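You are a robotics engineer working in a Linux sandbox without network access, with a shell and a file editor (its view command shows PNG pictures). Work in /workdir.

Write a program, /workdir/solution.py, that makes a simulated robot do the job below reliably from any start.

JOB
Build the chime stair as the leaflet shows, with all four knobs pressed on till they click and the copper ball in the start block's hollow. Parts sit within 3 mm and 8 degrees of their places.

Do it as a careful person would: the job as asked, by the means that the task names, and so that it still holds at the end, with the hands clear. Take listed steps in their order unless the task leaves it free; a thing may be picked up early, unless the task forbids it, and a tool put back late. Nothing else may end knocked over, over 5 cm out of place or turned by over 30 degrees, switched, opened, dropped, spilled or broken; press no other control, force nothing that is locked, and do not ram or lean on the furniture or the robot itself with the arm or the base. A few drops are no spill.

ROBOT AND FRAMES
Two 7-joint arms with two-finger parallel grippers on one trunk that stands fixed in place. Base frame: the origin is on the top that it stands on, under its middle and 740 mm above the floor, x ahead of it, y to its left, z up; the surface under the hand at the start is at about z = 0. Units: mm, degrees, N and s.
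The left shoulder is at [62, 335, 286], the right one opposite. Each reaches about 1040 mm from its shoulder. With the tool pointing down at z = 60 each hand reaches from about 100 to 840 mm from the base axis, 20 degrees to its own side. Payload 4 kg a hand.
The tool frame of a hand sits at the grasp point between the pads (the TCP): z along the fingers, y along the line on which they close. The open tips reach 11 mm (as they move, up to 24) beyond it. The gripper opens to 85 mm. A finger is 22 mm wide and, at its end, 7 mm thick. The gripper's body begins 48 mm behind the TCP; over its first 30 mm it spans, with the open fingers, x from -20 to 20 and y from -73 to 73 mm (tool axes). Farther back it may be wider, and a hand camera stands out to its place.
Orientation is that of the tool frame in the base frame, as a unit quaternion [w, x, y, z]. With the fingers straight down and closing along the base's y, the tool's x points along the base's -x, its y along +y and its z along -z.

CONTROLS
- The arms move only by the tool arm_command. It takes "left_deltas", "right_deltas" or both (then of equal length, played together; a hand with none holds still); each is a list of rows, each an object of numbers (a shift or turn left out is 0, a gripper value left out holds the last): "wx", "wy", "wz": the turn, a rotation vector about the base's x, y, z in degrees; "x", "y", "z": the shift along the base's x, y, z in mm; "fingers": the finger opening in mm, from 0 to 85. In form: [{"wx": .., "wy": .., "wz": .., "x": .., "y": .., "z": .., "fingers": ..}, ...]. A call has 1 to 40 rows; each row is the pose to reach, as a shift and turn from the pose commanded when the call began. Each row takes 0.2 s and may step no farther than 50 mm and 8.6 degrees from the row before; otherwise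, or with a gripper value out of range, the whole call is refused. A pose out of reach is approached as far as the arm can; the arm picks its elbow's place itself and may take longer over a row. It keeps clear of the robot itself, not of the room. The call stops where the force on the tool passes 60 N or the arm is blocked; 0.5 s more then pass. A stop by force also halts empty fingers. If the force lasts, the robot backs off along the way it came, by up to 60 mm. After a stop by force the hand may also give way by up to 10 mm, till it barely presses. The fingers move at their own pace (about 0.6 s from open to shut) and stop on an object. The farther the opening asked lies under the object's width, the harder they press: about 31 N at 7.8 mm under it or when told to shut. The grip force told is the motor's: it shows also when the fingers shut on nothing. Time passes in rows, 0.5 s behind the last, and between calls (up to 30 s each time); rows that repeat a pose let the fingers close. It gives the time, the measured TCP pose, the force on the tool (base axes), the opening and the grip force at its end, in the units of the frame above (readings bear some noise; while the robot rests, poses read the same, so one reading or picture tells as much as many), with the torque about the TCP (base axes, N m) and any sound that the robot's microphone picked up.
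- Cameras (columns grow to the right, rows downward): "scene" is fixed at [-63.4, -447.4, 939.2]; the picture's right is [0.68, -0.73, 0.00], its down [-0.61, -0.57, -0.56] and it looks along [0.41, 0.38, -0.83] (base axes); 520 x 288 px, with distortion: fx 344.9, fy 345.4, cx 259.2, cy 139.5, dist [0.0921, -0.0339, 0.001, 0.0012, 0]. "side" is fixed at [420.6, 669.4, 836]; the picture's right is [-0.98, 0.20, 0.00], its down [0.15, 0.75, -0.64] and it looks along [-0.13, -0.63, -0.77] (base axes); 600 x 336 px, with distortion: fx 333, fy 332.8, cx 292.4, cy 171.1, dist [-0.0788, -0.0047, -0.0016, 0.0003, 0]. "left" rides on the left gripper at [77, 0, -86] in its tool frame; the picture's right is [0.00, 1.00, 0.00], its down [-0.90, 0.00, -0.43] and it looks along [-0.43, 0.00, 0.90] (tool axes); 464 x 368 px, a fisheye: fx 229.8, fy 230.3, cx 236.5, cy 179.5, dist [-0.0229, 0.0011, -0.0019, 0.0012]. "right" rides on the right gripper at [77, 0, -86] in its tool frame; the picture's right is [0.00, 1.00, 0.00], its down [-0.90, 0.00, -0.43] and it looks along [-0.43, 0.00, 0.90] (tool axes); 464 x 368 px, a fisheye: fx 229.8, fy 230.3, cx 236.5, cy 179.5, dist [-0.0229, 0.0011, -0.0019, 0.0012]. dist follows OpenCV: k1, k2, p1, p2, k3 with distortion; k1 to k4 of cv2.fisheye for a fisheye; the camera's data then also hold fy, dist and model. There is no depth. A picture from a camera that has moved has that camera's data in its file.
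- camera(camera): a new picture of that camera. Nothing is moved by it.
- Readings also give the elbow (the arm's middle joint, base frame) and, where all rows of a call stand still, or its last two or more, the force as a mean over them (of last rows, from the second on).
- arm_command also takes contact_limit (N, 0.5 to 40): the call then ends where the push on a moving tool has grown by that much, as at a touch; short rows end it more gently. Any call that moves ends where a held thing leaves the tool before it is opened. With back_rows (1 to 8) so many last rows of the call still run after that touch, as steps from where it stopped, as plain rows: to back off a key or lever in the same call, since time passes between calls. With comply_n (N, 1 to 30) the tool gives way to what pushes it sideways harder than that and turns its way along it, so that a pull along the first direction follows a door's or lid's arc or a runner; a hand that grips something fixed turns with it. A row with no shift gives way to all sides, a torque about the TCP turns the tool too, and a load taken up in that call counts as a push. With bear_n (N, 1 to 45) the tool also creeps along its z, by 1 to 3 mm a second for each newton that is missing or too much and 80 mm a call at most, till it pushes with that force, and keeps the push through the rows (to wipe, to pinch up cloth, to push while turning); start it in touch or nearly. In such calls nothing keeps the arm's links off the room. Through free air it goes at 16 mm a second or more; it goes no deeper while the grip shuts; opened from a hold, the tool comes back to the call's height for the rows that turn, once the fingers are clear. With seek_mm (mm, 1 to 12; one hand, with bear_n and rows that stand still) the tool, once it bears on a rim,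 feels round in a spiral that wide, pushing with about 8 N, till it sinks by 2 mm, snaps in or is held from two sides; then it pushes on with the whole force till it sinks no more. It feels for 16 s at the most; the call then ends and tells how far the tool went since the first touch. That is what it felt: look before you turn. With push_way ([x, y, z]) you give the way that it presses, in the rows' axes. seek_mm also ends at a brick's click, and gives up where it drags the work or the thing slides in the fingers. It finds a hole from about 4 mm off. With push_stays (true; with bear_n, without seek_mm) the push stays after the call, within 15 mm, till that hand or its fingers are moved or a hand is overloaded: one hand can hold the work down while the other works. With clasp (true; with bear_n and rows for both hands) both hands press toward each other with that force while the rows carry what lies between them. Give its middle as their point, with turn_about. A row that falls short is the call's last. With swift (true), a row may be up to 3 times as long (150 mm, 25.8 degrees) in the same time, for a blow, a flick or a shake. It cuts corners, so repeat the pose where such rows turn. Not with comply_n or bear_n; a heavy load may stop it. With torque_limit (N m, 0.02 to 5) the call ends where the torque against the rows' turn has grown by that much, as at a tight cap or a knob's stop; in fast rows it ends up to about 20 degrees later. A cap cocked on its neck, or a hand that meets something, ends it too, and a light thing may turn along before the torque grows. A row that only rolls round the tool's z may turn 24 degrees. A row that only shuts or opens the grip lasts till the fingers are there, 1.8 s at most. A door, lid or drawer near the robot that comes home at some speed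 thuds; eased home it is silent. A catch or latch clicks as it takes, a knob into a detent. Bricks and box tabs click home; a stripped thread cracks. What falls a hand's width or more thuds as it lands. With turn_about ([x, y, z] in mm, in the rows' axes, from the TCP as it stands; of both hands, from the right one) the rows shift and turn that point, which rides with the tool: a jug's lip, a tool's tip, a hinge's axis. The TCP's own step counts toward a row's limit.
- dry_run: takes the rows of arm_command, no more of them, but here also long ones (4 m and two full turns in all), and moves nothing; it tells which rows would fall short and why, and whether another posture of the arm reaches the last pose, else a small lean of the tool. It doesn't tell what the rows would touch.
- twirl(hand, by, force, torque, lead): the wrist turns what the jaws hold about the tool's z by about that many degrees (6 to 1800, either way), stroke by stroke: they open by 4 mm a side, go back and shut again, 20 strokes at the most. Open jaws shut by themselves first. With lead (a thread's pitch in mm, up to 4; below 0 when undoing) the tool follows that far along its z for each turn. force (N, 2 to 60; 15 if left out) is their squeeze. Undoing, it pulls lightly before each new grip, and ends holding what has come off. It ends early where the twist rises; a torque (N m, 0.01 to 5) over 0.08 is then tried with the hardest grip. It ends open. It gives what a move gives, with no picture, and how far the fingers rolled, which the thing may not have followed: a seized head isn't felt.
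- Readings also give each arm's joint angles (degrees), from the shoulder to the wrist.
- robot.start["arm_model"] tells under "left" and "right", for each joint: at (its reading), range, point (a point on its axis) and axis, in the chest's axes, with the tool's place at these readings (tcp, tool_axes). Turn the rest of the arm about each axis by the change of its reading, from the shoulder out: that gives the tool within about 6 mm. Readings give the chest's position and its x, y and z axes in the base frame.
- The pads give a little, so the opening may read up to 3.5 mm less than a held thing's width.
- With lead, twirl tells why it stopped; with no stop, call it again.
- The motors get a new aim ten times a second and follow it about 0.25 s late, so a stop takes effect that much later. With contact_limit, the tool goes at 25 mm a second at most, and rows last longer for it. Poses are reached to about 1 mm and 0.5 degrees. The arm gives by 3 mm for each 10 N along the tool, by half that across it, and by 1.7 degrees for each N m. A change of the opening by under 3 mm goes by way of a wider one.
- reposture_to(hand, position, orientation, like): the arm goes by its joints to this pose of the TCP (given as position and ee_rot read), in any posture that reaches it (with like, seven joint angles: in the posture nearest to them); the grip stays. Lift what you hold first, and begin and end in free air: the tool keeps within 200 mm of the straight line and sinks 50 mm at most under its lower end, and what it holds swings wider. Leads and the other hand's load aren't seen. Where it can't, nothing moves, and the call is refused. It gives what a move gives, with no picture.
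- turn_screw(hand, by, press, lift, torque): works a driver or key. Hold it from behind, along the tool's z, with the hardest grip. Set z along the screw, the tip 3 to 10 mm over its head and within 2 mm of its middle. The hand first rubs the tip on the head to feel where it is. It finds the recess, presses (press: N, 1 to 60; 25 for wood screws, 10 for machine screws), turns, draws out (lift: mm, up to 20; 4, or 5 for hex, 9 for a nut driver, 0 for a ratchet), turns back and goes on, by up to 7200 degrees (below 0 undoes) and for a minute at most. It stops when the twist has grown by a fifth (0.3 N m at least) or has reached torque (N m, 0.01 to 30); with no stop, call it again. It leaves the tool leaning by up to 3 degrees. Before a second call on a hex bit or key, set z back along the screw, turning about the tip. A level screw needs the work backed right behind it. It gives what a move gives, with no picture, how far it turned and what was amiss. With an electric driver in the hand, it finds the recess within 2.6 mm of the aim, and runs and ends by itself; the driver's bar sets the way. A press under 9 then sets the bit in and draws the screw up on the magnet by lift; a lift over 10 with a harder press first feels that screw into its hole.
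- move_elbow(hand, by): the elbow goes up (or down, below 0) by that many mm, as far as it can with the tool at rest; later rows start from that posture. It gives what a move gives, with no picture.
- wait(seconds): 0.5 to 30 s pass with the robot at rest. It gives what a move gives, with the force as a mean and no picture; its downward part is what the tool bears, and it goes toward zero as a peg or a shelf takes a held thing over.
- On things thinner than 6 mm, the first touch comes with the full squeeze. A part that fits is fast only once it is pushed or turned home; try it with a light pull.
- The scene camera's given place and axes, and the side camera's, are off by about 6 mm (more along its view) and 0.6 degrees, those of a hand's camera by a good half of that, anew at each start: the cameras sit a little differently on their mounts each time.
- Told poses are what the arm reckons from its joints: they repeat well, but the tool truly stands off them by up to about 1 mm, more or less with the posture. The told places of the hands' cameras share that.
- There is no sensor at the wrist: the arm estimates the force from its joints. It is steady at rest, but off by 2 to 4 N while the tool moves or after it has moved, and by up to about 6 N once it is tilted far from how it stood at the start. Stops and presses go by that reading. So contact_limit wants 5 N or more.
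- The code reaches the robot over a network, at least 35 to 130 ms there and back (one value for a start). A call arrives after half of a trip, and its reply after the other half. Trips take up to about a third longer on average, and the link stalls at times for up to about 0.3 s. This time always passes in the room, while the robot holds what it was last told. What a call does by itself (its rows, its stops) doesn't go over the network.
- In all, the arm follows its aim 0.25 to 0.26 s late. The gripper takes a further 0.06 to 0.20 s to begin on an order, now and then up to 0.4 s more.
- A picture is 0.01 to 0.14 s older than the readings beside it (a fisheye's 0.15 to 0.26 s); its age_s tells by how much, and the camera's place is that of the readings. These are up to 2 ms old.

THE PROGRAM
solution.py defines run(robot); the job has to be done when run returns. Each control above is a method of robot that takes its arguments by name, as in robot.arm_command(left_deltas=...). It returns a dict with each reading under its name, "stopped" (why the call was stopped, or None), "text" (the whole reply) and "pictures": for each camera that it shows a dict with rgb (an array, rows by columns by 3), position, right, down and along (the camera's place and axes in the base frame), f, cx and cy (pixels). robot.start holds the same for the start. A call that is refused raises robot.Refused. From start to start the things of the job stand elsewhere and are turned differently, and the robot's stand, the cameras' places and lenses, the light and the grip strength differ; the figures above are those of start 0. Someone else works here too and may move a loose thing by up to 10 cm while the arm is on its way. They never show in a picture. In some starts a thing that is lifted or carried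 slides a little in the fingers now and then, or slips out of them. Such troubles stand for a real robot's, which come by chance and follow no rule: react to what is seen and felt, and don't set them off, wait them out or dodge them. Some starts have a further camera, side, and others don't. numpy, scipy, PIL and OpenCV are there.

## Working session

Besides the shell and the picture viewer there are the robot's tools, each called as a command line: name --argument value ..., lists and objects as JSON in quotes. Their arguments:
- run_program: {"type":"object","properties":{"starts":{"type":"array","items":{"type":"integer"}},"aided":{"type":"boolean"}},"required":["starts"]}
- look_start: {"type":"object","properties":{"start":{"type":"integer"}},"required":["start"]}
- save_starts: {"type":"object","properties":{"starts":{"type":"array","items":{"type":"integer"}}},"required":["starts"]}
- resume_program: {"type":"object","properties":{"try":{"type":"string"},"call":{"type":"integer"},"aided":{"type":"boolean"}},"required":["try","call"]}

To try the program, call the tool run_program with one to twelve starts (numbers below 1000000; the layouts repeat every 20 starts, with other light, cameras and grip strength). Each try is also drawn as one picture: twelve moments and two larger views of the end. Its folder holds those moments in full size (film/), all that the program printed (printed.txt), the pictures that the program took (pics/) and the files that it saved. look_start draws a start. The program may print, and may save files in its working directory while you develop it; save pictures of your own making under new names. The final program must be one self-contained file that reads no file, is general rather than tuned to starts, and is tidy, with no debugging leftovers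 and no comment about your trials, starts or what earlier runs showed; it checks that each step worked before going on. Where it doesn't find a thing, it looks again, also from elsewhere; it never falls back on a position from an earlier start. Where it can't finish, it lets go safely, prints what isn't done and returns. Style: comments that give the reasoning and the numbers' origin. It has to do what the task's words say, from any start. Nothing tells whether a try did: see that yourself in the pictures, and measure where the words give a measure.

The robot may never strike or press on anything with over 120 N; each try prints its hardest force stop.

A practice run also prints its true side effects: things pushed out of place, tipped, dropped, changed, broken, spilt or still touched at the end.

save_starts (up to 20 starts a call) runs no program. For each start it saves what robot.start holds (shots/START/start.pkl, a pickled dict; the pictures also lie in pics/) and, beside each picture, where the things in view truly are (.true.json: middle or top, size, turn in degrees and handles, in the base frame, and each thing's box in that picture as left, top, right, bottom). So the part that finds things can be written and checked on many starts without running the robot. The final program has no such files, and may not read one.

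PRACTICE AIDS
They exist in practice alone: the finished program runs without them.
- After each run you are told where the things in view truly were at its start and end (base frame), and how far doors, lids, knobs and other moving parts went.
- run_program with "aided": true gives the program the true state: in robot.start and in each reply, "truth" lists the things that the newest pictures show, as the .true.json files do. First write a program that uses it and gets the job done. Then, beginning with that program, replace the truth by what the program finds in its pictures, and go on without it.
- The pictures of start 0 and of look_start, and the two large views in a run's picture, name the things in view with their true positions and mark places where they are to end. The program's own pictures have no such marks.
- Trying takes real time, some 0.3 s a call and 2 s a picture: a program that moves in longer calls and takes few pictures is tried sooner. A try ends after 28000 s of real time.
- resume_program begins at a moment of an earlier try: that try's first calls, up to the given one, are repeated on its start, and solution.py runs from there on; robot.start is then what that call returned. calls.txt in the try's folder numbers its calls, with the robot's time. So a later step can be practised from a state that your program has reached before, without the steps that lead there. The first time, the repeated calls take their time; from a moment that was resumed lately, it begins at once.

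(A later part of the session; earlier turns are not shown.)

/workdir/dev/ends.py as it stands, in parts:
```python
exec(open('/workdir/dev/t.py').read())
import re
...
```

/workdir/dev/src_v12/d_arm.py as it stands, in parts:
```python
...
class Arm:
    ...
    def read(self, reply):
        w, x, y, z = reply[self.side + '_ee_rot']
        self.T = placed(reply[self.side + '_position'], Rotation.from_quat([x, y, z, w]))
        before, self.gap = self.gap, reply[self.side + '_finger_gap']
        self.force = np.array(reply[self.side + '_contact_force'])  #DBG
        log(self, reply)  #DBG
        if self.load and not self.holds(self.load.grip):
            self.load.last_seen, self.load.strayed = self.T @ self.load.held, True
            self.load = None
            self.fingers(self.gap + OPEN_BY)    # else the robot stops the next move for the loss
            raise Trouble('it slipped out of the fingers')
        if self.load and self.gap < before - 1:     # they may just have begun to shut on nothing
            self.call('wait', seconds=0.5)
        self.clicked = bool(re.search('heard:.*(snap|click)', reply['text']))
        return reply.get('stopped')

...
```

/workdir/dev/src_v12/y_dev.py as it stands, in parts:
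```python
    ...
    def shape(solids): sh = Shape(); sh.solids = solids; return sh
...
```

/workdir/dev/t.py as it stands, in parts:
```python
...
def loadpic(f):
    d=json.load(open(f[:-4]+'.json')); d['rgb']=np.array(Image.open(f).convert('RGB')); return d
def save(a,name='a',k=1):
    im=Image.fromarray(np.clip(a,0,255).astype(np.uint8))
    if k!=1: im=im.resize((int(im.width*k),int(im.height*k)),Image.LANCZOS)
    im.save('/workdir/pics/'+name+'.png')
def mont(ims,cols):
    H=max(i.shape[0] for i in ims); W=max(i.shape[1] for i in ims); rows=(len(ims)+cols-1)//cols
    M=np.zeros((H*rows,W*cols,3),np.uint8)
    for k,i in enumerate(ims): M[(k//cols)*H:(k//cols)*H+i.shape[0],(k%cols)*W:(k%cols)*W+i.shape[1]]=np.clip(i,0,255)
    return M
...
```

View /workdir/pics/a.png

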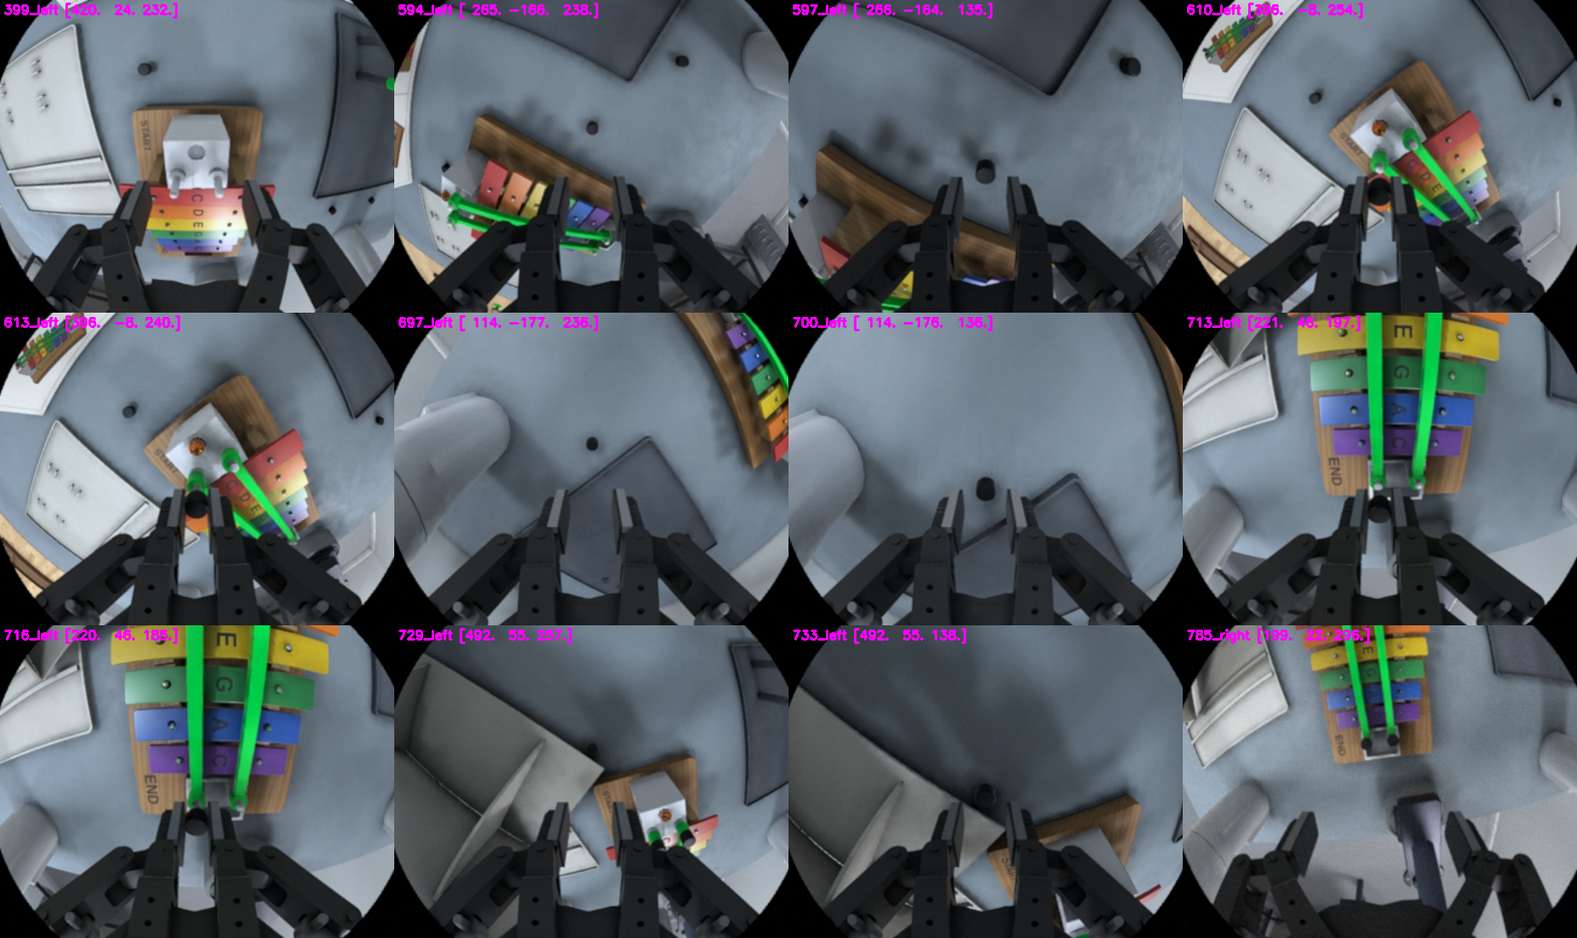

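```bash
cd /workdir && cat > /tmp/v.py <<'E'
exec(open('/workdir/dev/t.py').read())
d='/workdir/runs/021_start123/pics/'
ims=[]
for n in ['567_right','627_right','630_right','643_right','679_right','741_right','745_right','782_right']:
    p=loadpic(d+n+'.png'); im=p['rgb'].copy(); cv2.putText(im,n+' %s'%np.round(p['position']),(4,16),0,.5,(255,0,255),2); ims.append(im); print(n,p['position'],p.get('time_s'),p['along'],p['down'])
for n in ['08_863s','09_1026s','10_1200s','11_1386s']:
    im=np.array(Image.open('/workdir/runs/021_start123/film/'+n+'.png').convert('RGB')); print(im.shape); ims.append(cv2.resize(im,(464,int(464*im.shape[0]/im.shape[1]))))
save(mont(ims,4),k=.85)
E
python3 /tmp/v.py; cat src/d_arm.py; grep -n "def leaflet_shape" -A22 src/b_shapes.py; grep -n "def hand_shape" -B3 -A50 src/b_shapes.py
```

```text
567_right [289.5, -348.6, 97.4] None [-0.7683, -0.0727, -0.636] [-0.6331, -0.0598, 0.7717]
627_right [654.0, -282.8, 236.4] None [-0.4267, -0.0418, -0.9034] [-0.899, -0.09, 0.4287]
630_right [655.4, -283.3, 136.1] None [-0.4276, -0.0379, -0.9032] [-0.8994, -0.0823, 0.4292]
643_right [374.8, 76.9, 257.5] None [-0.218, -0.3714, -0.9025] [-0.4497, -0.7825, 0.4307]
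679_right [374.7, 74.8, 233.3] None [-0.217, -0.3699, -0.9034] [-0.4637, -0.7753, 0.4288]
741_right [478.4, 32.0, 295.9] None [-0.3253, 0.2789, -0.9035] [-0.6829, 0.5917, 0.4284]
745_right [480.3, 130.9, 236.4] None [-0.3322, -0.2761, -0.9019] [-0.6905, -0.5801, 0.432]
782_right [412.0, -24.1, 295.3] None [-0.3343, 0.2749, -0.9015] [-0.6959, 0.5732, 0.4328]
(400, 640, 3)
(400, 640, 3)
(400, 640, 3)
(400, 640, 3)
# ---------------------------------------------------------------- arms

class Trouble(Exception):
    """A step didn't go as planned."""


class Blocked(Trouble):
    """There is no room for the hand."""


class Hopeless(Exception):
    """Trying again wouldn't help."""


# From the robot's arm model: the links from shoulder to elbow, to wrist, to TCP.
UPPER_ARM, FOREARM, HAND = 421.0, 314.5, 310.0

OPEN_BY = 13            # the fingers pass a part this much wider than it is,
TIGHT = 6               # or only this much, where there is no room for that
SQUEEZE = 8             # asking for this much less than the width gives the full 31 N


def downward(x, y, z, facing):
    """The tool pointing down, with its camera on the side that `facing` tells."""
    return pose(x, y, z, wz=facing) @ pose(wx=180)


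def way_up(T):
    """The direction in which a hand comes and goes: as upright as can be along its pads."""
    return unit(Z - T[2, 1] * T[:3, 1])


def backed(T, distance):
    return pose(*distance * way_up(T)) @ T


class Arm:
    def __init__(self, robot, side):
        self.robot, self.side = robot, side
        self.sign = 1 if side == 'left' else -1
        self.shoulder = np.array([60.0, 330 * self.sign, 286])
        self.mount = Guess(np.eye(4), [4] * 3 + [0.5] * 3)
        self.load = None                    # the part in its fingers
        self.parked = True
        self.gap = 85.0
        self.read(robot.start)

    def read(self, reply):
        w, x, y, z = reply[self.side + '_ee_rot']
        self.T = placed(reply[self.side + '_position'], Rotation.from_quat([x, y, z, w]))
        before, self.gap = self.gap, reply[self.side + '_finger_gap']
        self.force = np.array(reply[self.side + '_contact_force'])  #DBG
        log(self, reply)  #DBG
        if self.load and not self.holds(self.load.grip):
            self.load.last_seen, self.load.strayed = self.T @ self.load.held, True
            self.load = None
            self.fingers(self.gap + OPEN_BY)    # else the robot stops the next move for the loss
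            raise Trouble('it slipped out of the fingers')
        if self.load and self.gap < before - 1:     # they may just have begun to shut on nothing
            self.call('wait', seconds=0.5)
        self.clicked = bool(re.search('heard:.*(snap|click)', reply['text']))
        return reply.get('stopped')

    def call(self, control, **arguments):
        """Use one of the robot's controls. Tells why it stopped early, if it did."""
        try:
            return self.read(getattr(self.robot, control)(**arguments))
        except self.robot.Refused as refusal:
            raise Trouble(f'the robot refused a move ({refusal})') from None

    def holds(self, grip, slack=2.5):
        """The pads give, so the opening reads up to 3.5 mm under the width."""
        return -4.5 < self.gap - grip.width < slack

    def posture(self, T):
        """The joint angles for a pose with the elbow straight up, where it is clear of the
        walls and the work; None if that needs a joint within a few degrees of its end."""
        wrist = T[:3, 3] - HAND * T[:3, 2] - self.shoulder
        cosine = (wrist @ wrist - UPPER_ARM ** 2 - FOREARM ** 2) / (2 * UPPER_ARM * FOREARM)
        if not -0.8 < cosine < 0.93:
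            return None
        elbow = math.acos(cosine)
        lift = (math.atan2(math.hypot(*wrist[:2]), wrist[2])
                - math.atan2(FOREARM * math.sin(elbow), UPPER_ARM + FOREARM * cosine))
        swing, lift, elbow = np.degrees([math.atan2(wrist[1], wrist[0]), lift, elbow])
        R = (pose(wz=swing) @ pose(wy=lift + elbow))[:3, :3].T @ T[:3, :3]
        twist, bend, roll = np.degrees([math.atan2(R[1, 2], R[0, 2]), math.acos(R[2, 2]),
                                        math.atan2(R[2, 1], -R[2, 0])])
        s = self.sign
        joints = np.array([-s * swing, lift, 0, elbow, s * twist, bend, wrap(s * roll + 180)])
        if abs(swing) > 130 or abs(twist) > 110 or not 12 < bend < 112 or abs(joints[6]) > 166:
            return None
        return joints

    def links(self, joints):
        """The poses of upper arm, forearm and tool: the inverse of posture()."""
        swing, lift, _, elbow, twist, bend, roll = joints
        s = self.sign
        upper = pose(*self.shoulder, wz=-s * swing) @ pose(wy=lift)
        fore = upper @ pose(z=UPPER_ARM, wy=elbow)
        wrist = fore @ pose(z=FOREARM, wz=s * twist) @ pose(wy=bend)
        return upper, fore, wrist @ pose(z=HAND, wz=s * roll - 180)

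    def body(self, T, hand):
        """The arm with its tool at T, as (shape, pose) pairs."""
        joints = self.posture(T)
        links = [] if joints is None else self.links(joints)
        return [(hand, T), *zip(map(link_shape, (UPPER_ARM, FOREARM)), links)]

    def room(self, T, gap, solids, enough):
        """The hand's clearance at T and on the way down to it, up to `enough`."""
        if self.posture(T) is None or self.posture(raised(T, 120)) is None:
            return -math.inf
        skin = apply(T, hand_shape(round(gap)).skin)
        # The tips may come close to what is under them. A leaning hand may be under a bar's end.
        for height in (1.5, 20, 50) if tilt(T) > 160 else (1.5, *range(10, 80, 10)):
            if enough > 0:
                enough = solids.clearance(skin + height * way_up(T), enough)
        return enough

    def room_to_grip(self, T, grip, solids):
        """The same for the open hand and for the nearly shut one, which must catch nothing else."""
        room = self.room(T, grip.gap, solids, 3.0)
        skin = apply(backed(T, 1.5), hand_shape(round(grip.width + 3)).skin)
        return solids.clearance(skin, room) if room > 0 else room

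    def command(self, rows, fingers=None, **options):
        keys = ('x', 'y', 'z', 'wx', 'wy', 'wz')
        grip = {} if fingers is None else {'fingers': float(fingers)}
        options[self.side + '_deltas'] = [dict(zip(keys, map(float, row)), **grip) for row in rows]
        note('cmd', len(rows), np.round(rows[-1], 2), fingers, {k: v for k, v in options.items() if 'deltas' not in k})  #DBG
        return self.call('arm_command', **options)

    def glide(self, shift, turn=(0, 0, 0), step=25.0, **options):
        """A straight move in rows of at most `step` mm, and one more to settle."""
        count = min(39, max(1, math.ceil(norm(shift) / step), math.ceil(norm(turn) / 8)))
        rows = [np.r_[shift, turn] * min(k / count, 1) for k in range(1, count + 2)]
        return self.command(rows, **options)

    def move(self, goal, **options):
        """Rows count from the pose that was last asked for. If something had held the tool off
        that, it takes a second move, and a careful one, to get there."""
        for _ in range(2):
            turn = Rotation.from_matrix(goal[:3, :3] @ self.T[:3, :3].T).as_rotvec(degrees=True)
            stopped = self.glide(goal[:3, 3] - self.T[:3, 3], turn, **options)
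            if stopped or norm(goal[:3, 3] - self.T[:3, 3]) < 6:
                return stopped
            options['contact_limit'] = 10
        raise Trouble('the arm fell short')

    def descend(self, goal, step=5):
        """Go down to where nothing should be, ready to stop at a touch."""
        stopped = self.move(goal, step=step, contact_limit=10)
        if stopped and norm(goal[:3, 3] - self.T[:3, 3]) > 2.5:
            raise Blocked('something is in the way')
        return stopped

    def trim(self, position, point=(0, 0, 0), within=0.3):
        """Friction in the joints leaves the tool half a mm off or more. Nudge it until `point`,
        which rides with it, is at `position`."""
        for _ in range(4):
            miss = position - apply(self.T, point)
            if norm(miss[:2]) < within and abs(miss[2]) < 0.8:
                return
            self.glide(0.7 * miss)

    def swing(self, goal):
        """Go by the joints. Unlike long rows, this doesn't let the elbow wander off."""
        x, y, z, w = Rotation.from_matrix(goal[:3, :3]).as_quat().tolist()
        note('swing', numbers(goal)[:3].round(), round(heading(goal)), self.posture(goal).round())  #DBG
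        stopped = self.call('reposture_to', hand=self.side, position=goal[:3, 3].tolist(),
                            orientation=[w, x, y, z], like=self.posture(goal).tolist())
        if stopped:
            raise Trouble(stopped)

    def fingers(self, gap):
        self.command(np.zeros((2, 6)), fingers=np.clip(gap, 0, 85))

    def let_go(self, away):
        """Open the fingers by less than they took to pass the part, and draw them clear."""
        self.load = None
        self.fingers(self.gap + OPEN_BY - 3)
        self.glide(55 * away, step=12)

    def look(self):
        """The arm creeps on for a moment after a move, and a picture is a quarter second old."""
        self.call('wait', seconds=0.5)
        picture = self.robot.camera(camera=self.side)['pictures'][self.side]
        view = View(picture, self.T[:3, 3], self.mount, self.gap)
        keep(view, self, picture)  #DBG
        self.T = view.tool
        return view


291:def leaflet_shape():
292-    """An A3 sheet on a wedge that leans it back by 30 degrees; the origin is its foot."""
293-    shape = Shape(steep=True)
294-    sheet = pose(wy=-60) @ pose(148.5)
295-    shape.rectangle(sheet, 148.5, 210, LIGHT, RIM, spacing=10)
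296-    shape.edges = shape.edges[shape.edges[:, 2] < 200]
297-    corners = [(x, y, 0) for x, y in ((-138, -210), (-138, 210), (148, 210), (148, -210))]
298-    shape.printed = apply(sheet, np.vstack(
299-        [np.linspace(a, b, 20) for a, b in zip(corners, corners[1:] + corners)]))
300-    shape.solid((-148.5, 148.5), (-210, 210), (-120, 0), sheet)
301-    shape.solid((90, 200), (-210, 210), (0, 150))
302-    return shape
303-
304-
305-def walls_shape():
306-    """The two walls that meet at the table's far right corner."""
307-    shape = Shape(steep=True)
308-    shape.solid((0, 300), (-300, 1500), (0, 1500))
309-    shape.solid((-1000, 300), (-300, 0), (0, 1500))
310-    return shape
311-
312-
313-def tray_shape():
369-
370-
371-@functools.lru_cache(maxsize=None)
372:def hand_shape(gap):
373-    """Gripper, camera and wrist, in the tool's frame; the last two with 5 mm to spare."""
374-    shape = Shape()
375-    tip, pad = tip_reach(gap), gap / 2
376-    for s in (-1, 1):
377-        shape.solid((-11, 11), (s * pad, s * (pad + 7)), (tip - 6, tip))
378-        shape.solid((-11, 11), (s * pad, s * (pad + 13.5)), (tip - 40, tip - 6))
379-        shape.solid((-16, 16), (s * (pad + 3), s * (pad + 27)), (tip - 62, tip - 36))
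380-        shape.solid((-20, 20), (s * (pad / 2 + 4), s * (pad / 2 + 50)), (-60, tip - 58))
381-    shape.solid((-20, 20), (-73, 73), (-85, -55))
382-    shape.solid((-61, 103), (-27, 27), (-127, -79))
383-    shape.solid((-53, 85), (-53, 53), (-177, -133))
384-    shape.drum(0, 0, 46, -133, -80)
385-    shape.drum(0, 0, 51, -365, -133)
386-    return shape
387-
388-
389-class Solids:
390-    """The solids of several (shape, pose) pairs, ready for tests with many points."""
391-
392-    def __init__(self, placed):
393-        solids = [(T @ S, half) for shape, T in placed for S, half in shape.solids]
394-        self.centre = np.array([T[:3, 3] for T, _ in solids]).reshape(-1, 3)
395-        self.axes = np.array([T[:3, :3] for T, _ in solids]).reshape(-1, 3, 3)
396-        self.half = np.array([half for _, half in solids]).reshape(-1, 3)
397-
398-    def near(self, low, high):
399-        """Those that may reach into the box between two corners."""
400-        extent = np.einsum('kij,kj->ki', np.abs(self.axes), self.half)
401-        some = ((self.centre + extent > low) & (self.centre - extent < high)).all(1)
402-        return self.centre[some, None], self.axes[some], self.half[some, None]
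403-
404-    def clearance(self, points, enough):
405-        """The least distance from the points to a solid (below 0: inside), up to `enough`."""
406-        least = enough
407-        for centre, axes, half in zip(*self.near(points.min(0) - enough, points.max(0) + enough)):
408-            out = np.abs((points - centre) @ axes) - half
409-            worst = out.max(1)
410-            close = worst < least
411-            if close.any():
412-                outside = norm(np.maximum(out[close], 0), axis=1)
413-                least = min(least, (outside + np.minimum(worst[close], 0)).min())
414-        return least
415-
416-    def hide(self, points, eye, margin):
417-        """Which points are hidden from `eye` by a solid that is grown by `margin`."""
418-        ends = np.vstack([points, eye])
419-        centre, axes, half = self.near(ends.min(0) - 2, ends.max(0) + 2)
420-        start = (points - centre) @ axes
421-        way = (eye - centre) @ axes - start + 1e-9
422-        a, b = (-half - margin - start) / way, (half + margin - start) / way
```

View /workdir/pics/a.png

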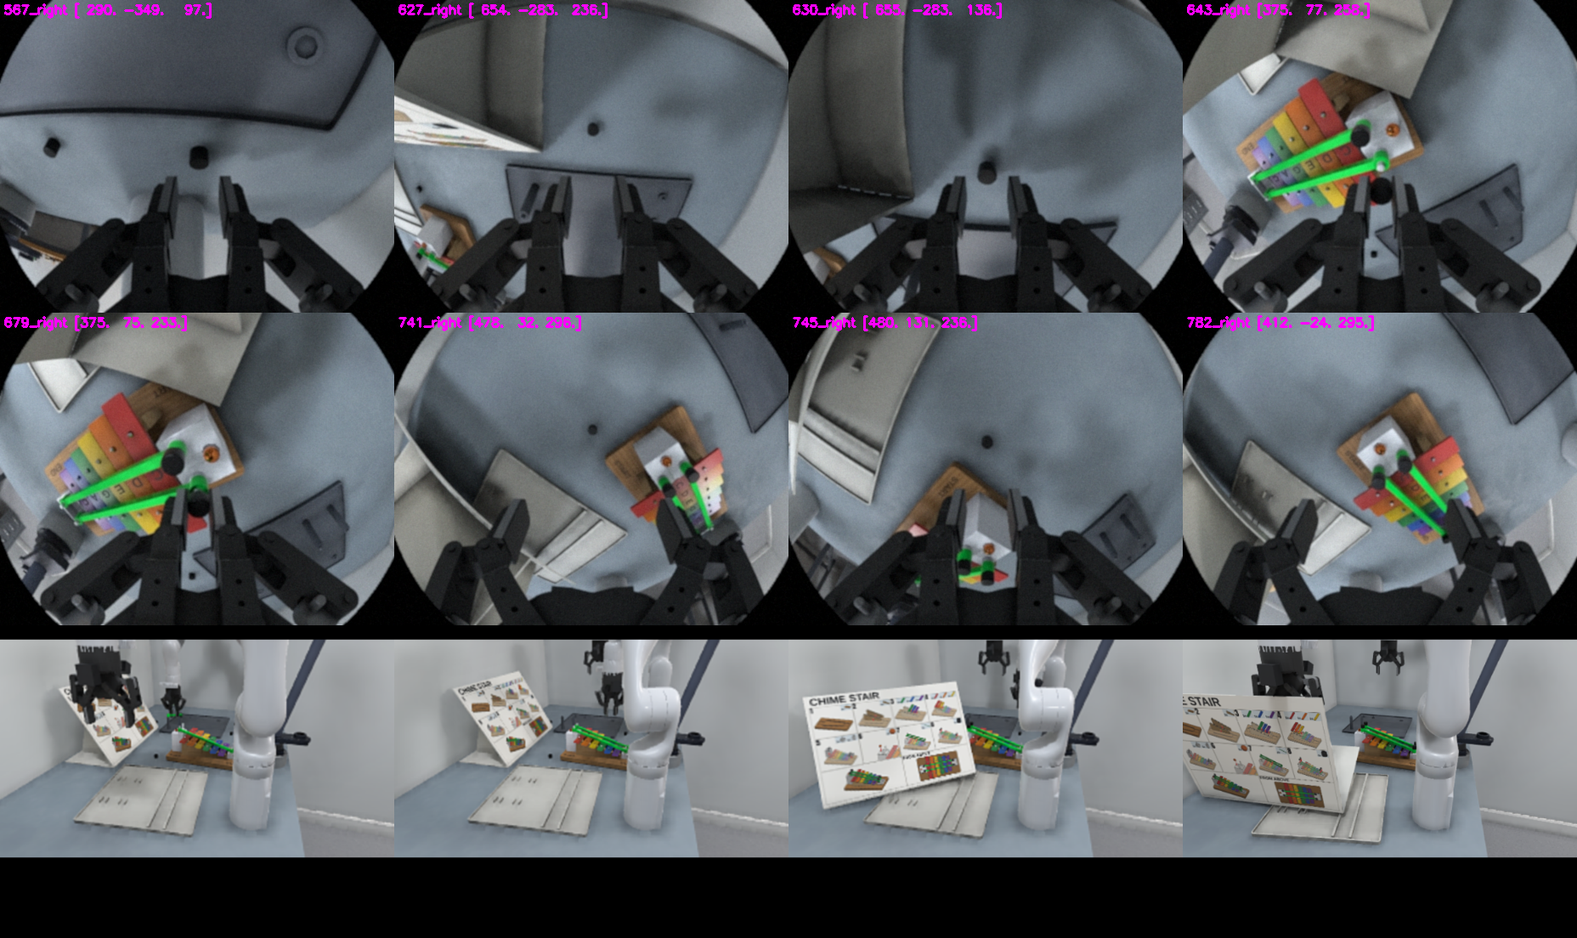

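```bash
cd /workdir; sed -n 422,470p src/b_shapes.py; grep -n "steep" src/*.py; sed -n 1,80p src/f_scene.py; cat src/y_dev.py; sed -n 60,200p dev/t.py; ls dev
```

```text
        a, b = (-half - margin - start) / way, (half + margin - start) / way
        enter, leave = np.minimum(a, b).max(2), np.maximum(a, b).min(2)
        return ((enter < leave) & (leave > 0) & (enter < 1)).any(0)

    def screen(self, shape, T, eye):
        """Whether they stand in front of a good part of a shape."""
        return self.hide(apply(T, shape.skin) + Z, eye, 0.5).mean() > 0.25


class Relief:
    """A map of how high the things stand, each grown by `margin` to all sides. It leaves out
    those that are too tall to pass over."""

    CELL, FIRST = 4.0, np.array([-400.0, -1100.0])

    def __init__(self, placed, margin):
        self.heights = np.zeros((350, 550), np.float32)
        solids = Solids(placed)
        for centre, axes, half in zip(solids.centre, solids.axes, solids.half + self.CELL / 2):
            extent = np.abs(axes) @ half
            if self.CELL < centre[2] + extent[2] < 300:
                (i0, i1), (j0, j1) = self.cells(np.array([centre - extent, centre + extent]))
                cells = np.dstack(np.mgrid[i0:i1 + 1, j0:j1 + 1]) * self.CELL + self.FIRST
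                start = cells @ axes[:2] - centre @ axes        # upright lines through the cells
                a, b = ((s * half - start) / (axes[2] + 1e-9) for s in (-1, 1))
                enter, leave = np.minimum(a, b).max(2), np.maximum(a, b).min(2)
                patch = self.heights[i0:i1 + 1, j0:j1 + 1]
                patch[:] = np.maximum(patch, (leave - self.CELL / 2) * (enter < leave))
        disc = cv2.getStructuringElement(cv2.MORPH_ELLIPSE, [2 * round(margin / self.CELL) + 1] * 2)
        self.heights = cv2.dilate(self.heights, disc)

    def cells(self, points):
        cells = np.round((points[:, :2] - self.FIRST) / self.CELL).astype(int)
        return tuple(np.clip(cells, 0, np.array(self.heights.shape) - 1).T)

    def under(self, points):
        return self.heights[self.cells(points)]


src/b_shapes.py:21:    def __init__(self, period=360, convex=False, long=None, steep=False):
src/b_shapes.py:29:        self.steep = steep                  # if so, nothing can come to rest on it
src/b_shapes.py:293:    shape = Shape(steep=True)
src/b_shapes.py:307:    shape = Shape(steep=True)
src/b_shapes.py:344:    shape = Shape(steep=True)
src/f_scene.py:54:        return Solids([(shape, T) for shape, T in self.everything(part) if not shape.steep])
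# ---------------------------------------------------------------- the table and what is on it

SEEN = 0.5              # a thing counts as seen if this share of its edge points is met
SURE = 0.72             # shadows and the leaflet's drawings may meet up to this share by chance

# How far off a guess may be: for a first find, for a thing on a known floor, and for the base.
# Height and tilt are left as free as the arm's own errors need.
ROUGH = (10, 10, 4, 0.5, 0.5, 4)
STANDING = (4, 4, 0.5, 0.15, 0.15, 4)
WORK = (2, 2, 0.8, 0.15, 0.15, 0.7)
ANYHOW = (10, 10, 10, 6, 6, 6)
LEVEL = (4, 4, 6, 0.15, 0.15, 4)
CLOSE = (1, 1, 1, 1, 1, 1)
IN_HAND = (3, 3, 3, 2, 2, 2)


class Scene:
    """What is known of the things on the table."""

    def __init__(self):
        stringers = [Stringer(groove) for groove in GROOVES]
        # From the low end upward, so that the fingers always have a free step beside them.
        bars = [Bar(colour, stringers) for colour in reversed(BAR_COLOURS)]
        block = EndPiece('start block', block_shape(), -106, 44, 78, (8, 84.7))
        box = EndPiece('end box', box_shape(), 106, 42, 25, (-8, 27.7))
        self.ball = Ball(block)
        self.parts = [*stringers, *bars, block, box, self.ball,         # the leaflet's order
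                      *(Fence(side, block, box) for side in (-1, 1)),
                      *(Knob(piece, side) for piece in (block, box) for side in (-1, 1))]
        self.base = self.corner = None
        self.fixtures = [(table_shape(), np.eye(4)), (mounts_shape(), np.eye(4))]
        self.trays = []
        self.ruled_out = []                 # (kind of part, pose) of what only looked like one

    def stair(self, without=None):
        """The base with the parts that are built in, as one shape."""
        shape = base_shape()
        for part in self.parts:
            if part.seat is not None and part is not without:
                shape.add(part.shape, part.seat)
        return shape

    def around(self, without=None):
        """Everything known but the stair, as (shape, pose) pairs."""
        loose = [(p.shape, p.T) for p in self.parts if p.T is not None and p is not without]
        return self.fixtures + self.trays + loose

    def everything(self, without=None):
        stair = [] if self.base is None else [(self.stair(without), self.base)]
        return self.around(without) + stair

    def bearers(self, part):
        """What a part can come to rest on."""
        return Solids([(shape, T) for shape, T in self.everything(part) if not shape.steep])

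    def floor(self, T):
        """The height of the surface under a pose."""
        floors = [(tray.solids[0][1], at, TRAY_FLOOR) for tray, at in self.trays]
        for half, at, z in floors:
            if (np.abs(apply(inv(at), T[:3, 3])[:2]) < half[:2]).all():
                return z
        return 0.0

    def facings(self):
        """Directions to try for the hand: all round, and exactly along the base and the trays."""
        along = [heading(T) for T in [self.base] + [at for _, at in self.trays]]
        return [*range(0, 360, 20), *(yaw + turn for yaw in along for turn in range(0, 360, 90))]

    def free_places(self, part, rest):
        """The poses in which a part can lie like `rest` on the table or in a tray, 28 mm clear
        of all else. The places are 50 mm apart or more, and the handiest comes first."""
        relief, skin = Relief(self.everything(part), 28), apply(rest, part.shape.skin)
        size, (x_end, y_end) = norm(skin[:, :2], axis=1).max() + 70, self.corner[:2, 3]
        spots = [pose(x, y) for x in np.arange(150 + size, x_end - size, 20)
                 for y in np.arange(y_end + size, self.base[1, 3] + 450, 20)]
        spots.sort(key=lambda T: apart(T, part.last_seen) + 2 * apart(T, self.base))
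        skin = skin[::1 + len(skin) // 200]
        skins = {yaw: apply(pose(wz=yaw), skin) for yaw in range(0, 360, 30)}
        places = []
        for spot in spots:


# ================= development hooks (not part of the final program)
import time, pickle, os, traceback, copy
np.set_printoptions(suppress=True, linewidth=250, precision=2)
DEV = dict(log=None, calls=0, t0=time.time(), n=0, time=0, offline=False)
def note(*a):
    if DEV['log'] is not None: print(*[str(x).replace('np.float64', '') for x in a], file=DEV['log'], flush=True)
def log(arm, r):
    DEV['time'] = r['time_s']
    extra = [l for l in r['text'].split('\n') if l and not l.startswith(('time_s', 'left_', 'right_', 'chest', 'stopped in row'))]
    extra = [l for l in extra if 'joints allow' not in l]
    note('   #%d t%.0f/%.0f' % (DEV['calls'], r['time_s'], time.time() - DEV['t0']), arm.side[0], arm.T[:3, 3].round(1), 'F', arm.force.round(1), 'gap', arm.gap, 'q', np.round(r[arm.side + '_joint angles']).astype(int), 'STOP ' + r['stopped'][:90] if r.get('stopped') else '', ' | '.join(extra)[:330] if DEV['calls'] else '')
def keep(view, arm, picture):
    DEV['n'] += 1; view.number = DEV['n']; view.raw = dict(picture=dict(picture), tcp=arm.T[:3, 3].copy(), gap=arm.gap, side=arm.side)
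    view.raw['picture'] = {k: np.array(v) if k == 'rgb' else v for k, v in picture.items()}
    note('   view', view.number)
    pickle.dump(dict(view.raw, mount=arm.mount.T, truth=DEV.get('truth')), open('view_%03d.pkl' % view.number, 'wb'))
def shown(view, placed, others):
    if DEV['log'] is not None and not DEV['offline']:
        flat = lambda L: [(s.edges if e else None, s.solids, getattr(s, 'radius', 0), s.convex, T) for (s, T), e in L]
        pickle.dump(dict(placed=flat((p, 1) for p in placed), others=flat((p, 0) for p in others)), open('shown_%03d.pkl' % view.number, 'wb'))
def state_of(b):
    s = b.scene; flat = lambda L: [(sh.solids, T) for sh, T in L]
    return dict(base=s.base, corner=s.corner, fixtures=flat(s.fixtures), trays=flat(s.trays), ruled_out=s.ruled_out, mounts=[a.mount.T for a in b.arms], busy=next((a.side for a in b.arms if not a.parked), None),
                parts=[{k: v for k, v in vars(p).items() if isinstance(v, (np.ndarray, int, float, bool, type(None)))} for p in s.parts], calls=DEV['calls'], n=DEV['n'])
def restore(b, d):
    s = b.scene
    def shape(solids): sh = Shape(); sh.solids = solids; return sh
    s.base, s.corner, s.ruled_out = d['base'], d['corner'], d['ruled_out']
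    s.fixtures, s.trays = ([(shape(a), T) for a, T in d[k]] for k in ('fixtures', 'trays'))
    for sh, _ in s.trays: sh.edges = tray_shape().edges
    if len(s.fixtures[0][0].solids) > 1: s.fixtures[:1] = Scene().fixtures
    s.fixtures = [(f(), T) for f, (_, T) in zip([table_shape, mounts_shape, leaflet_shape, walls_shape] + [fence_stand_shape] * 9, s.fixtures)]
    for a, T in zip(b.arms, d['mounts']): a.mount = Guess(T, [.3] * 3 + [.05] * 3)
    for p, v in zip(s.parts, d['parts']): vars(p).update({k: v[k] for k in ('T', 'seat', 'last_seen')}, sure=v.get('sure', True))
    for a in b.arms: a.parked = a.side != d['busy']
    DEV['calls'] = d['calls']; DEV['n'] = d['n']
class Enough(Exception): pass
def checkpoint(b, part):
    k = b.scene.parts.index(part); note('=====', k, part.name, 'call', DEV['calls'], 't', DEV['time'])
    pickle.dump(state_of(b), open('state_%02d.pkl' % k, 'wb'))
    if k >= CONFIG.get('until', 99): raise Enough()
class Counting:
    def __init__(s, r): s.r = r; s.start = r.start; s.Refused = r.Refused
    def __getattr__(s, n):
        def f(**k):
            DEV['calls'] += 1; r = getattr(s.r, n)(**k)
            if n == 'camera' and 'truth' in r: DEV['truth'] = r['truth']
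            return r
        return f
_run = run
def run(robot):
    DEV['log'] = open('log.txt', 'w')
    try:
        if 'state' in CONFIG:
            def survey(b):
                t, d = min(CONFIG['state'], key=lambda e: abs(e[0] - robot.start['time_s'])); note('resumed', t, robot.start['time_s']); restore(b, pickle.loads(d))
            Builder.survey = survey
        _run(Counting(robot))
    except Enough: pass
    except Exception:
        note(traceback.format_exc()); print(traceback.format_exc()[-600:])
    note('END', DEV['time'], time.time() - DEV['t0']); DEV['log'].close()

    for key in ('placed','others'):
        L=[]
        for e,so,r,c,T in d[key]:
            s=Sphere(r,COPPER,22) if r else Shape(convex=c); s.solids=so
            if e is not None: s.edges=e
            L.append((s,T))
        out.append(L)
    return out
def show(run,ns,cols=2,k=1.4,crop=False,raw=False):
    import os; ims=[]
    for n in ns:
        v=rv(run,n)
        if not raw and os.path.exists(f'/workdir/runs/{run}/shown_{n:03d}.pkl'):
            P,O=rshown(run,n); im=overlay(v,P,k=k,others=O,crop=crop)
        else: im=cv2.resize(rgb_of(v),None,fx=abs(k) if k>0 else 1,fy=abs(k) if k>0 else 1,interpolation=cv2.INTER_CUBIC)
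        cv2.putText(im,str(n),(4,16),0,.6,(255,0,255),2); ims.append(im)
    save(mont(ims,cols))
def tr(run,n,name):
    return [(t['centre'],t['tilt'],t['yaw']) for t in pickle.load(open(f'/workdir/runs/{run}/view_{n:03d}.pkl','rb'))['truth'] or [] if name in t['name']]
def crop(run,n,P,half=60,k=3):
    v=rv(run,n); c=v.project(np.array([P],float))[0]; im=cv2.getRectSubPix(rgb_of(v),(2*half,2*half),tuple(map(float,c))); im=cv2.resize(im,None,fx=k,fy=k,interpolation=cv2.INTER_CUBIC); cv2.putText(im,run[-2:]+':'+str(n),(4,16),0,.6,(255,0,255),2); return im
brief.py
build.py
cal.pkl
drops.py
ed.py
edgefit.py
ends.py
episodes.pkl
falls1.pkl
falls15.py
falls2.pkl
falls3.pkl
fit0.py
he003.npy
key.sh
kin0.py
lg.py
lib0.py
lint.py
m_base.py
m_parts.py
pl.sh
seg.sh
solution_v11_final.py
src_v1
src_v10
src_v11
src_v12
src_v2
src_v3
src_v3pre
src_v4
src_v5
src_v6
src_v7
src_v8
src_v9
t.py
t1.py
t_18.py
t_ball.py
t_bars.py
t_detect.py
t_drop.py
t_fall.py
t_insp.py
t_line.py
t_loc.py
t_mark.py
t_models.py
t_plan.py
t_recover.py
t_route.py
t_seat.py
t_stock.py
t_survey.py
truths.py
util.py
v_drop.py
x_drop.py
x_fall.py
x_fall2.py
```

save_starts --starts '[123]'

```text
shots/123: start.pkl, pics/000_scene.true.json, pics/000_right.true.json, pics/000_left.true.json, pics/000_side.true.json
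```

```bash
cd /workdir && cat dev/t_route.py; cat shots/123/pics/000_s*.true.json | python3 -c "
import sys,re
t=sys.stdin.read(); print(t[:300]); print([m for m in re.findall(r'\"name\": \"(.*?)\"',t)])"; ls runs/021_start123/pics | grep png | head -20 | tr '\n' ' '; cat runs/021_start123/pics/630_right.json; sed -n 1,219p src/h_plan.py
```

```text
exec(open('/workdir/dev/t_plan.py').read().split("if __name__")[0])
for k in [int(a) for a in sys.argv[1:]]:
    b=setup(k); t0=time.time()
    for p in b.scene.parts:
        if p.T is not None:
            pl,T=b.plan(p); arm=pl.arm; t=time.time()
            arm.T=b.parking(arm); arm.load=None; sk=hand_shape(round(pl.take.width+13)).skin
            r0=b.route(arm,raised(p.T@pl.take.T,p.rise+40),sk)
            arm.T=raised(p.T@pl.take.T,16); arm.load=p; p.held=inv(pl.take.T); T0=p.T; p.T=None
            goal=(raised(b.scene.base@p.target(),p.lead+20)@pl.put.T) if T is None else T@pl.take.T
            sk=np.vstack([hand_shape(round(pl.take.width)).skin,apply(p.held,p.shape.skin)])
            r=b.route(arm,goal,sk); arm.load=None
            print(k,p.name,arm.side[0],'%.1fs'%(time.time()-t),'E',[int(apply(T,sk)[:,2].min()) for T in r0],'L',' '.join('%d,%d,%d'%(*T[:2,3],apply(T,sk)[:,2].min()) for T in r))
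            p.T=T0
        p.takes=[(None,None,p.T)]; p.seat=p.target(); p.T=None
{"time_s": 0.0, "things": [{"name": "chime stair base", "centre": [238.0, 30.0, 11.0], "size": [270.0, 150.0, 22.0], "yaw": 178.0, "tilt": 0, "foot_top_z": [0.0, 22.0], "box": [219, 134, 309, 174]}, {"name": "stepped stringer", "centre": [401.0, 309.0, 42.0], "size": [162.0, 12.0, 76.0], "yaw": -85.
['chime stair base', 'stepped stringer', 'stepped stringer', 'start block', 'end box', 'red chime bar', 'orange chime bar', 'yellow chime bar', 'green chime bar', 'blue chime bar', 'purple chime bar', 'copper ball', 'sloping fence', 'sloping fence', 'push-on knob', 'push-on knob', 'chime stair base', 'stepped stringer', 'stepped stringer', 'start block', 'end box', 'red chime bar', 'orange chime bar', 'yellow chime bar', 'green chime bar', 'blue chime bar', 'purple chime bar', 'copper ball', 'sloping fence', 'sloping fence', 'push-on knob', 'push-on knob']
000_left.png 000_right.png 000_scene.png 000_side.png 005_left.png 007_right.png 011_right.png 015_left.png 019_left.png 023_left.png 032_right.png 036_right.png 040_right.png 046_left.png 050_left.png 053_left.png 060_right.png 063_right.png 068_right.png 075_left.png {"position": [655.4, -283.3, 136.1], "right": [0.0906, -0.9959, -0.0011], "down": [-0.8994, -0.0823, 0.4292], "along": [-0.4276, -0.0379, -0.9032], "f": 229.8, "cx": 236.5, "cy": 179.5, "fy": 230.3, "dist": [-0.0229, 0.0011, -0.0019, 0.0012], "model": "fisheye", "age_s": 0.221}# ---------------------------------------------------------------- choosing grips

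# `arm` takes the part with the grip `take`. Then it is set down at `place`, or built in with the
# grip `put`; if there is a `meeting`, that is done by the other hand, which takes it over there.
# Without a grip `put`, the closed fingers press on it as `take` tells and drag it to `place`.
Plan = collections.namedtuple('Plan', 'cost arm take put place meeting', defaults=[None] * 5)

NO_PLAN = Plan(math.inf)
DETOUR = 5              # the cost of setting a part down on the way and taking it anew
UPRIGHT = 25            # up to this tilt, a part is taken as if it stood
REACH_IN = 95           # a hand comes this far along its axis to take a part from the other


class Planner:
    """Finds the next move for one part. A way is a pair of a cost and a grip."""

    def __init__(self, mover, part):
        self.arms, self.scene, self.part = mover.arms, mover.scene, part
        self.solids = {arm: mover.obstacles(arm, part) for arm in self.arms}
        self.places = {}
        puts = self.ways(self.scene.base @ part.target(), part.leans, seated=True)
        self.puts = {key: way for key, way in puts.items() if key[1] is not None}

    def rate(self, arm, grips, T, seated=False):
        """The best way for each tag, of these grips on the part at T."""
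        best = {}
        for grip in sorted(grips, key=lambda grip: grip.cost):
            tool = raised(T @ grip.T, grip.short * seated)
            joints, least = arm.posture(tool), best.get(grip.tag, [math.inf])[0]
            if joints is None:
                continue
            # A wrist near the end of its turn and a stretched arm leave little play.
            cost = (grip.cost + abs(joints[6]) / 200 + max(0, abs(joints[6]) - 145) / 8
                    + max(0, 55 - joints[3]) / 15)
            if T is self.part.T:
                cost += self.part.grudge(arm, grip)
            tight = [] if seated else [(cost + 10, grip._replace(gap=grip.width + TIGHT))]
            for cost, grip in [(cost, grip), *tight]:
                if cost < least:
                    # Arm and camera err by about 1 mm, so less room than 1.6 is a last resort.
                    room = arm.room_to_grip(tool, grip, self.solids[arm])
                    cost += 4 * (3 - room) + 20 * max(0, 1.6 - room)
                    if room > 0.7 and cost < least:
                        best[grip.tag], least = (cost, grip), cost
        return best

    def ways(self, T, leans, seated=False):
        """The ways to grip the part as it stands at T, by (arm, tag)."""
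        facings, ways = np.array(self.scene.facings()) - heading(T), {}
        for arm in self.arms if tilt(T) < UPRIGHT else []:
            for lean in leans:
                rated = self.rate(arm, self.part.grips(facings, lean), T, seated)
                for tag, way in rated.items():
                    ways[arm, tag] = min(way, ways.get((arm, tag), way), key=by_first)
                if isinstance(self.part, Round) and not seated:     # it has hundreds of grips
                    wanted = [tag for other, tag in self.puts if other is arm] or rated
                    if any(rated[tag][0] < abs(lean) / 8 + 1 for tag in wanted if tag in rated):
                        break
        return ways

    def spare_ways(self, T):
        """The same for a part that has fallen, and lies at T."""
        grips = self.part.spare_grips(T) if self.part.strayed else []
        return {(arm, tag): way for arm in self.arms
                for tag, way in self.rate(arm, grips, T).items()}

    @staticmethod
    def drop(grip, rest):
        """How far the part is from lying like `rest` when the hand is 1.5 over the floor."""
        tool = rest @ grip.T
        lowest = apply(tool, hand_shape(round(grip.width)).skin)[:, 2].min()
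        return max(0, 1.5 - lowest) if abs(tool[2, 1]) < 0.3 else math.inf

    def landings(self, arm, grip, k):
        """The free places at which this grip can easily lay the part down in its k-th rest."""
        part, scene = self.part, self.scene
        drop = self.drop(grip, part.rests[k])
        if k not in self.places:
            self.places[k] = scene.free_places(part, part.rests[k])
        places = [(T, drop) for T in self.places[k] if drop < 9]
        if isinstance(part, Bar) and k == 0:        # on the rails, a deep grip is possible
            places[:0] = [(T @ pose(wz=yaw), 0) for bar in scene.parts for yaw in (0, 180)
                          if isinstance(bar, Bar) and bar.T is None for _, _, T in bar.takes[:1]
                          if self.solids[arm].clearance(apply(T, bar.shape.skin) + 9 * Z, 6) > 5]
        for T, drop in places:
            ways = self.rate(arm, [grip], raised(T, drop)).values()
            if any(cost < grip.cost + 0.7 for cost, _ in ways):
                yield T

    def turn_over(self, T):
        """The best plan to take the part with the hand leaning one way, and to lay it down more
        upright with the hand leaning the other way."""
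        part, best = self.part, NO_PLAN
        rests = {k: rest for k, rest in enumerate(part.rests) if tilt(rest) < tilt(T) - 25}
        turns = [(grip.cost + drop / 2 + tilt(rest) / 9 + (180 - tilt(rest @ grip.T)) / 7, grip, k)
                 for grip in part.spare_grips(T) for k, rest in rests.items()
                 if (drop := self.drop(grip, rest)) < 9]
        for (least, grip, k), arm in itertools.product(sorted(turns, key=by_first), self.arms):
            if best.cost < least + 1:
                break
            for cost, _ in self.rate(arm, [grip], T).values():
                for place in itertools.islice(self.landings(arm, grip, k), 1):
                    plan = Plan(cost + least - grip.cost, arm, grip, grip, place)
                    best = min(best, plan, key=by_first)
        return best

    def meeting(self, giver, take, taker, put):
        """A pose of the part, as low as may be, in which both hands can hold it. Each comes from
        its own side."""
        shape, solids = self.part.shape, Solids(self.scene.everything(self.part))
        across = pose(wx=90 * giver.sign) @ stood((take.T - put.T)[:3, 2]) @ pose(*-shape.middle)
        rolls = sorted((pose(wy=roll) @ across for roll in range(0, 360, 30)),
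                       key=lambda T: (T @ take.T)[2, 2] + (T @ put.T)[2, 2])
        for z, roll, x, y, yaw in itertools.product(
                (90, 150, 210, 270), rolls, (460, 380, 300), (0, -90, 90, -180, 180), (0, -30, 30)):
            T = pose(x, y, z, wz=yaw) @ roll
            tools = [(arm, T @ grip.T @ pose(z=-back), grip.width + OPEN_BY)
                     for back in (0, REACH_IN) for arm, grip in ((giver, take), (taker, put))]
            if (all(arm.posture(tool) is not None for arm, tool, _ in tools)
                    and solids.clearance(apply(T, shape.skin), 35) >= 35
                    and all(arm.room(tool, gap, solids, 35) >= 35 for arm, tool, gap in tools)):
                return T
        return None

    def handover(self, T):
        """A long part can't be rolled upright on the table, as a finger would come under it.
        The best plan to pass it from hand to hand instead."""
        def keep_apart(take, put):
            hand = Solids([(hand_shape(take.width + OPEN_BY), take.T)])
            skin = hand_shape(put.width + OPEN_BY).skin
            return all(hand.clearance(apply(put.T, skin - back * Z), 12) >= 12
                       for back in (0, 30, 60))

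        pairs = [(cost + more, giver, take, taker, put)
                 for (giver, _), (cost, take) in self.spare_ways(T).items()
                 for (taker, _), (more, put) in self.puts.items() if taker is not giver]
        pairs = (pair for pair in sorted(pairs, key=by_first) if keep_apart(pair[2], pair[4]))
        for cost, giver, take, taker, put in itertools.islice(pairs, 10):
            meeting = self.meeting(giver, take, taker, put)
            if meeting is not None:
                return Plan(cost + DETOUR, giver, take, put, None, meeting)
        return NO_PLAN

    def headway(self, T, takes):
        """The best plan that gets the part from T into its place, or at least more upright.
        Changing arms costs a little."""
        plans = [Plan(cost + self.puts[key][0] + key[0].parked / 2, key[0], grip, self.puts[key][1])
                 for key, (cost, grip) in takes.items() if key in self.puts]
        if plans or not self.part.strayed or tilt(T) < UPRIGHT and self.part.steady:
            return min(plans, key=by_first, default=NO_PLAN)
        return self.turn_over(T) if self.part.shape.long is None else self.handover(T)

    def drags(self):
        """The level shifts by which the part slides unhindered into the open, best first."""
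        part, solids = self.part, Solids(self.scene.everything(self.part))
        relief, skin = Relief(self.scene.everything(part), 20), apply(part.T, part.shape.skin)
        along = [] if part.shape.long is None else [bearing(part.T[:3, :3] @ part.shape.long)]
        least, shifts = min(solids.clearance(skin + 2 * Z, 0), 0) - 1, []
        for yaw in [*self.scene.facings(), *along, *(yaw + 180 for yaw in along)]:
            for far in range(10, 200, 10):
                points = skin + far * spoke(yaw)
                if solids.clearance(points + 2 * Z, 0) < least or points[:, 0].min() < 100:
                    break
                cramped = (relief.under(points) > skin[:, 2].min() + 2).mean()
                shifts += [(30 * cramped + far / 20, far * spoke(yaw))] * (far > 20)
        return sorted(shifts, key=by_first)

    def drag(self):
        """Where the fingers have no room beside a part, their tips may still get at its top."""
        part, skin = self.part, apply(self.part.T, self.part.shape.skin)
        middle, presses = apply(part.T, part.shape.middle), []
        for point in np.unique([middle, *(apply(part.T, s[0]) for s in part.sections)], axis=0):
            top = (*point[:2], skin[norm((skin - point)[:, :2], axis=1) < 10, 2].max())
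            for facing, (lean, aside) in itertools.product(
                    self.scene.facings(), ((0, 0), (0, -7), (0, 7), (20, 11), (-20, -11))):
                cost = norm(point - middle) / 10 + abs(aside) / 4
                grip = make_grip(None, top, facing, lean, 0, 0, aside, cost=cost)
                presses += [(cost, arm, grip) for arm in self.arms
                            if arm.room(grip.T, 0, self.solids[arm], 2) >= 2]
        best = NO_PLAN
        for (cost, shift), (more, arm, grip) in itertools.product(
                self.drags()[:40], sorted(presses, key=by_first)[:60]):
            if cost + more < best.cost and all(
                    arm.room(pose(*share * shift) @ grip.T, 0, self.solids[arm], 2) >= 2
                    for share in np.linspace(1, 0, 10, endpoint=False)):
                press = grip._replace(T=inv(part.T) @ grip.T, gap=0)
                best = Plan(cost + more, arm, press, None, pose(*shift) @ part.T)
        return best

    def plan(self):
        """Some parts lie close under a shoulder, or out of the reach of the arm that reaches their
        place, or so that the wrist would run out of turn. They go by way of a free place."""
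        part = self.part
        if not self.puts:
            raise Trouble('the hand has no room at its place')
        takes = self.ways(part.T, LEANS)
        best = self.headway(part.T, takes)
        # A detour has to gain something; for a part that isn't standing, any plan is welcome.
        slack = 1.5 if tilt(part.T) < UPRIGHT and part.steady else 1000
        onward = DETOUR + min(cost for cost, _ in self.puts.values()) + slack
        takes = [(cost + tilt(rest) / 30, arm, grip, k)
                 for ways in (takes, {} if best.arm else self.spare_ways(part.T))
                 for (arm, _), (cost, grip) in ways.items()
                 for k, rest in enumerate(part.rests) if self.drop(grip, rest) < 9]
        for cost, arm, grip, k in sorted(takes, key=by_first)[:24]:
            if best.cost <= cost + onward:
                break
            for T in itertools.islice(self.landings(arm, grip, k), 12):
                total = cost + DETOUR + self.headway(T, self.ways(T, part.leans)).cost
                best = min(best, Plan(total, arm, grip, grip, T), key=by_first)
                if best.cost < cost + onward:
                    break
        if best.arm is None:
            best = self.drag()
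        if best.arm is None:
            raise Trouble('no way to take it was found')
        return best
```

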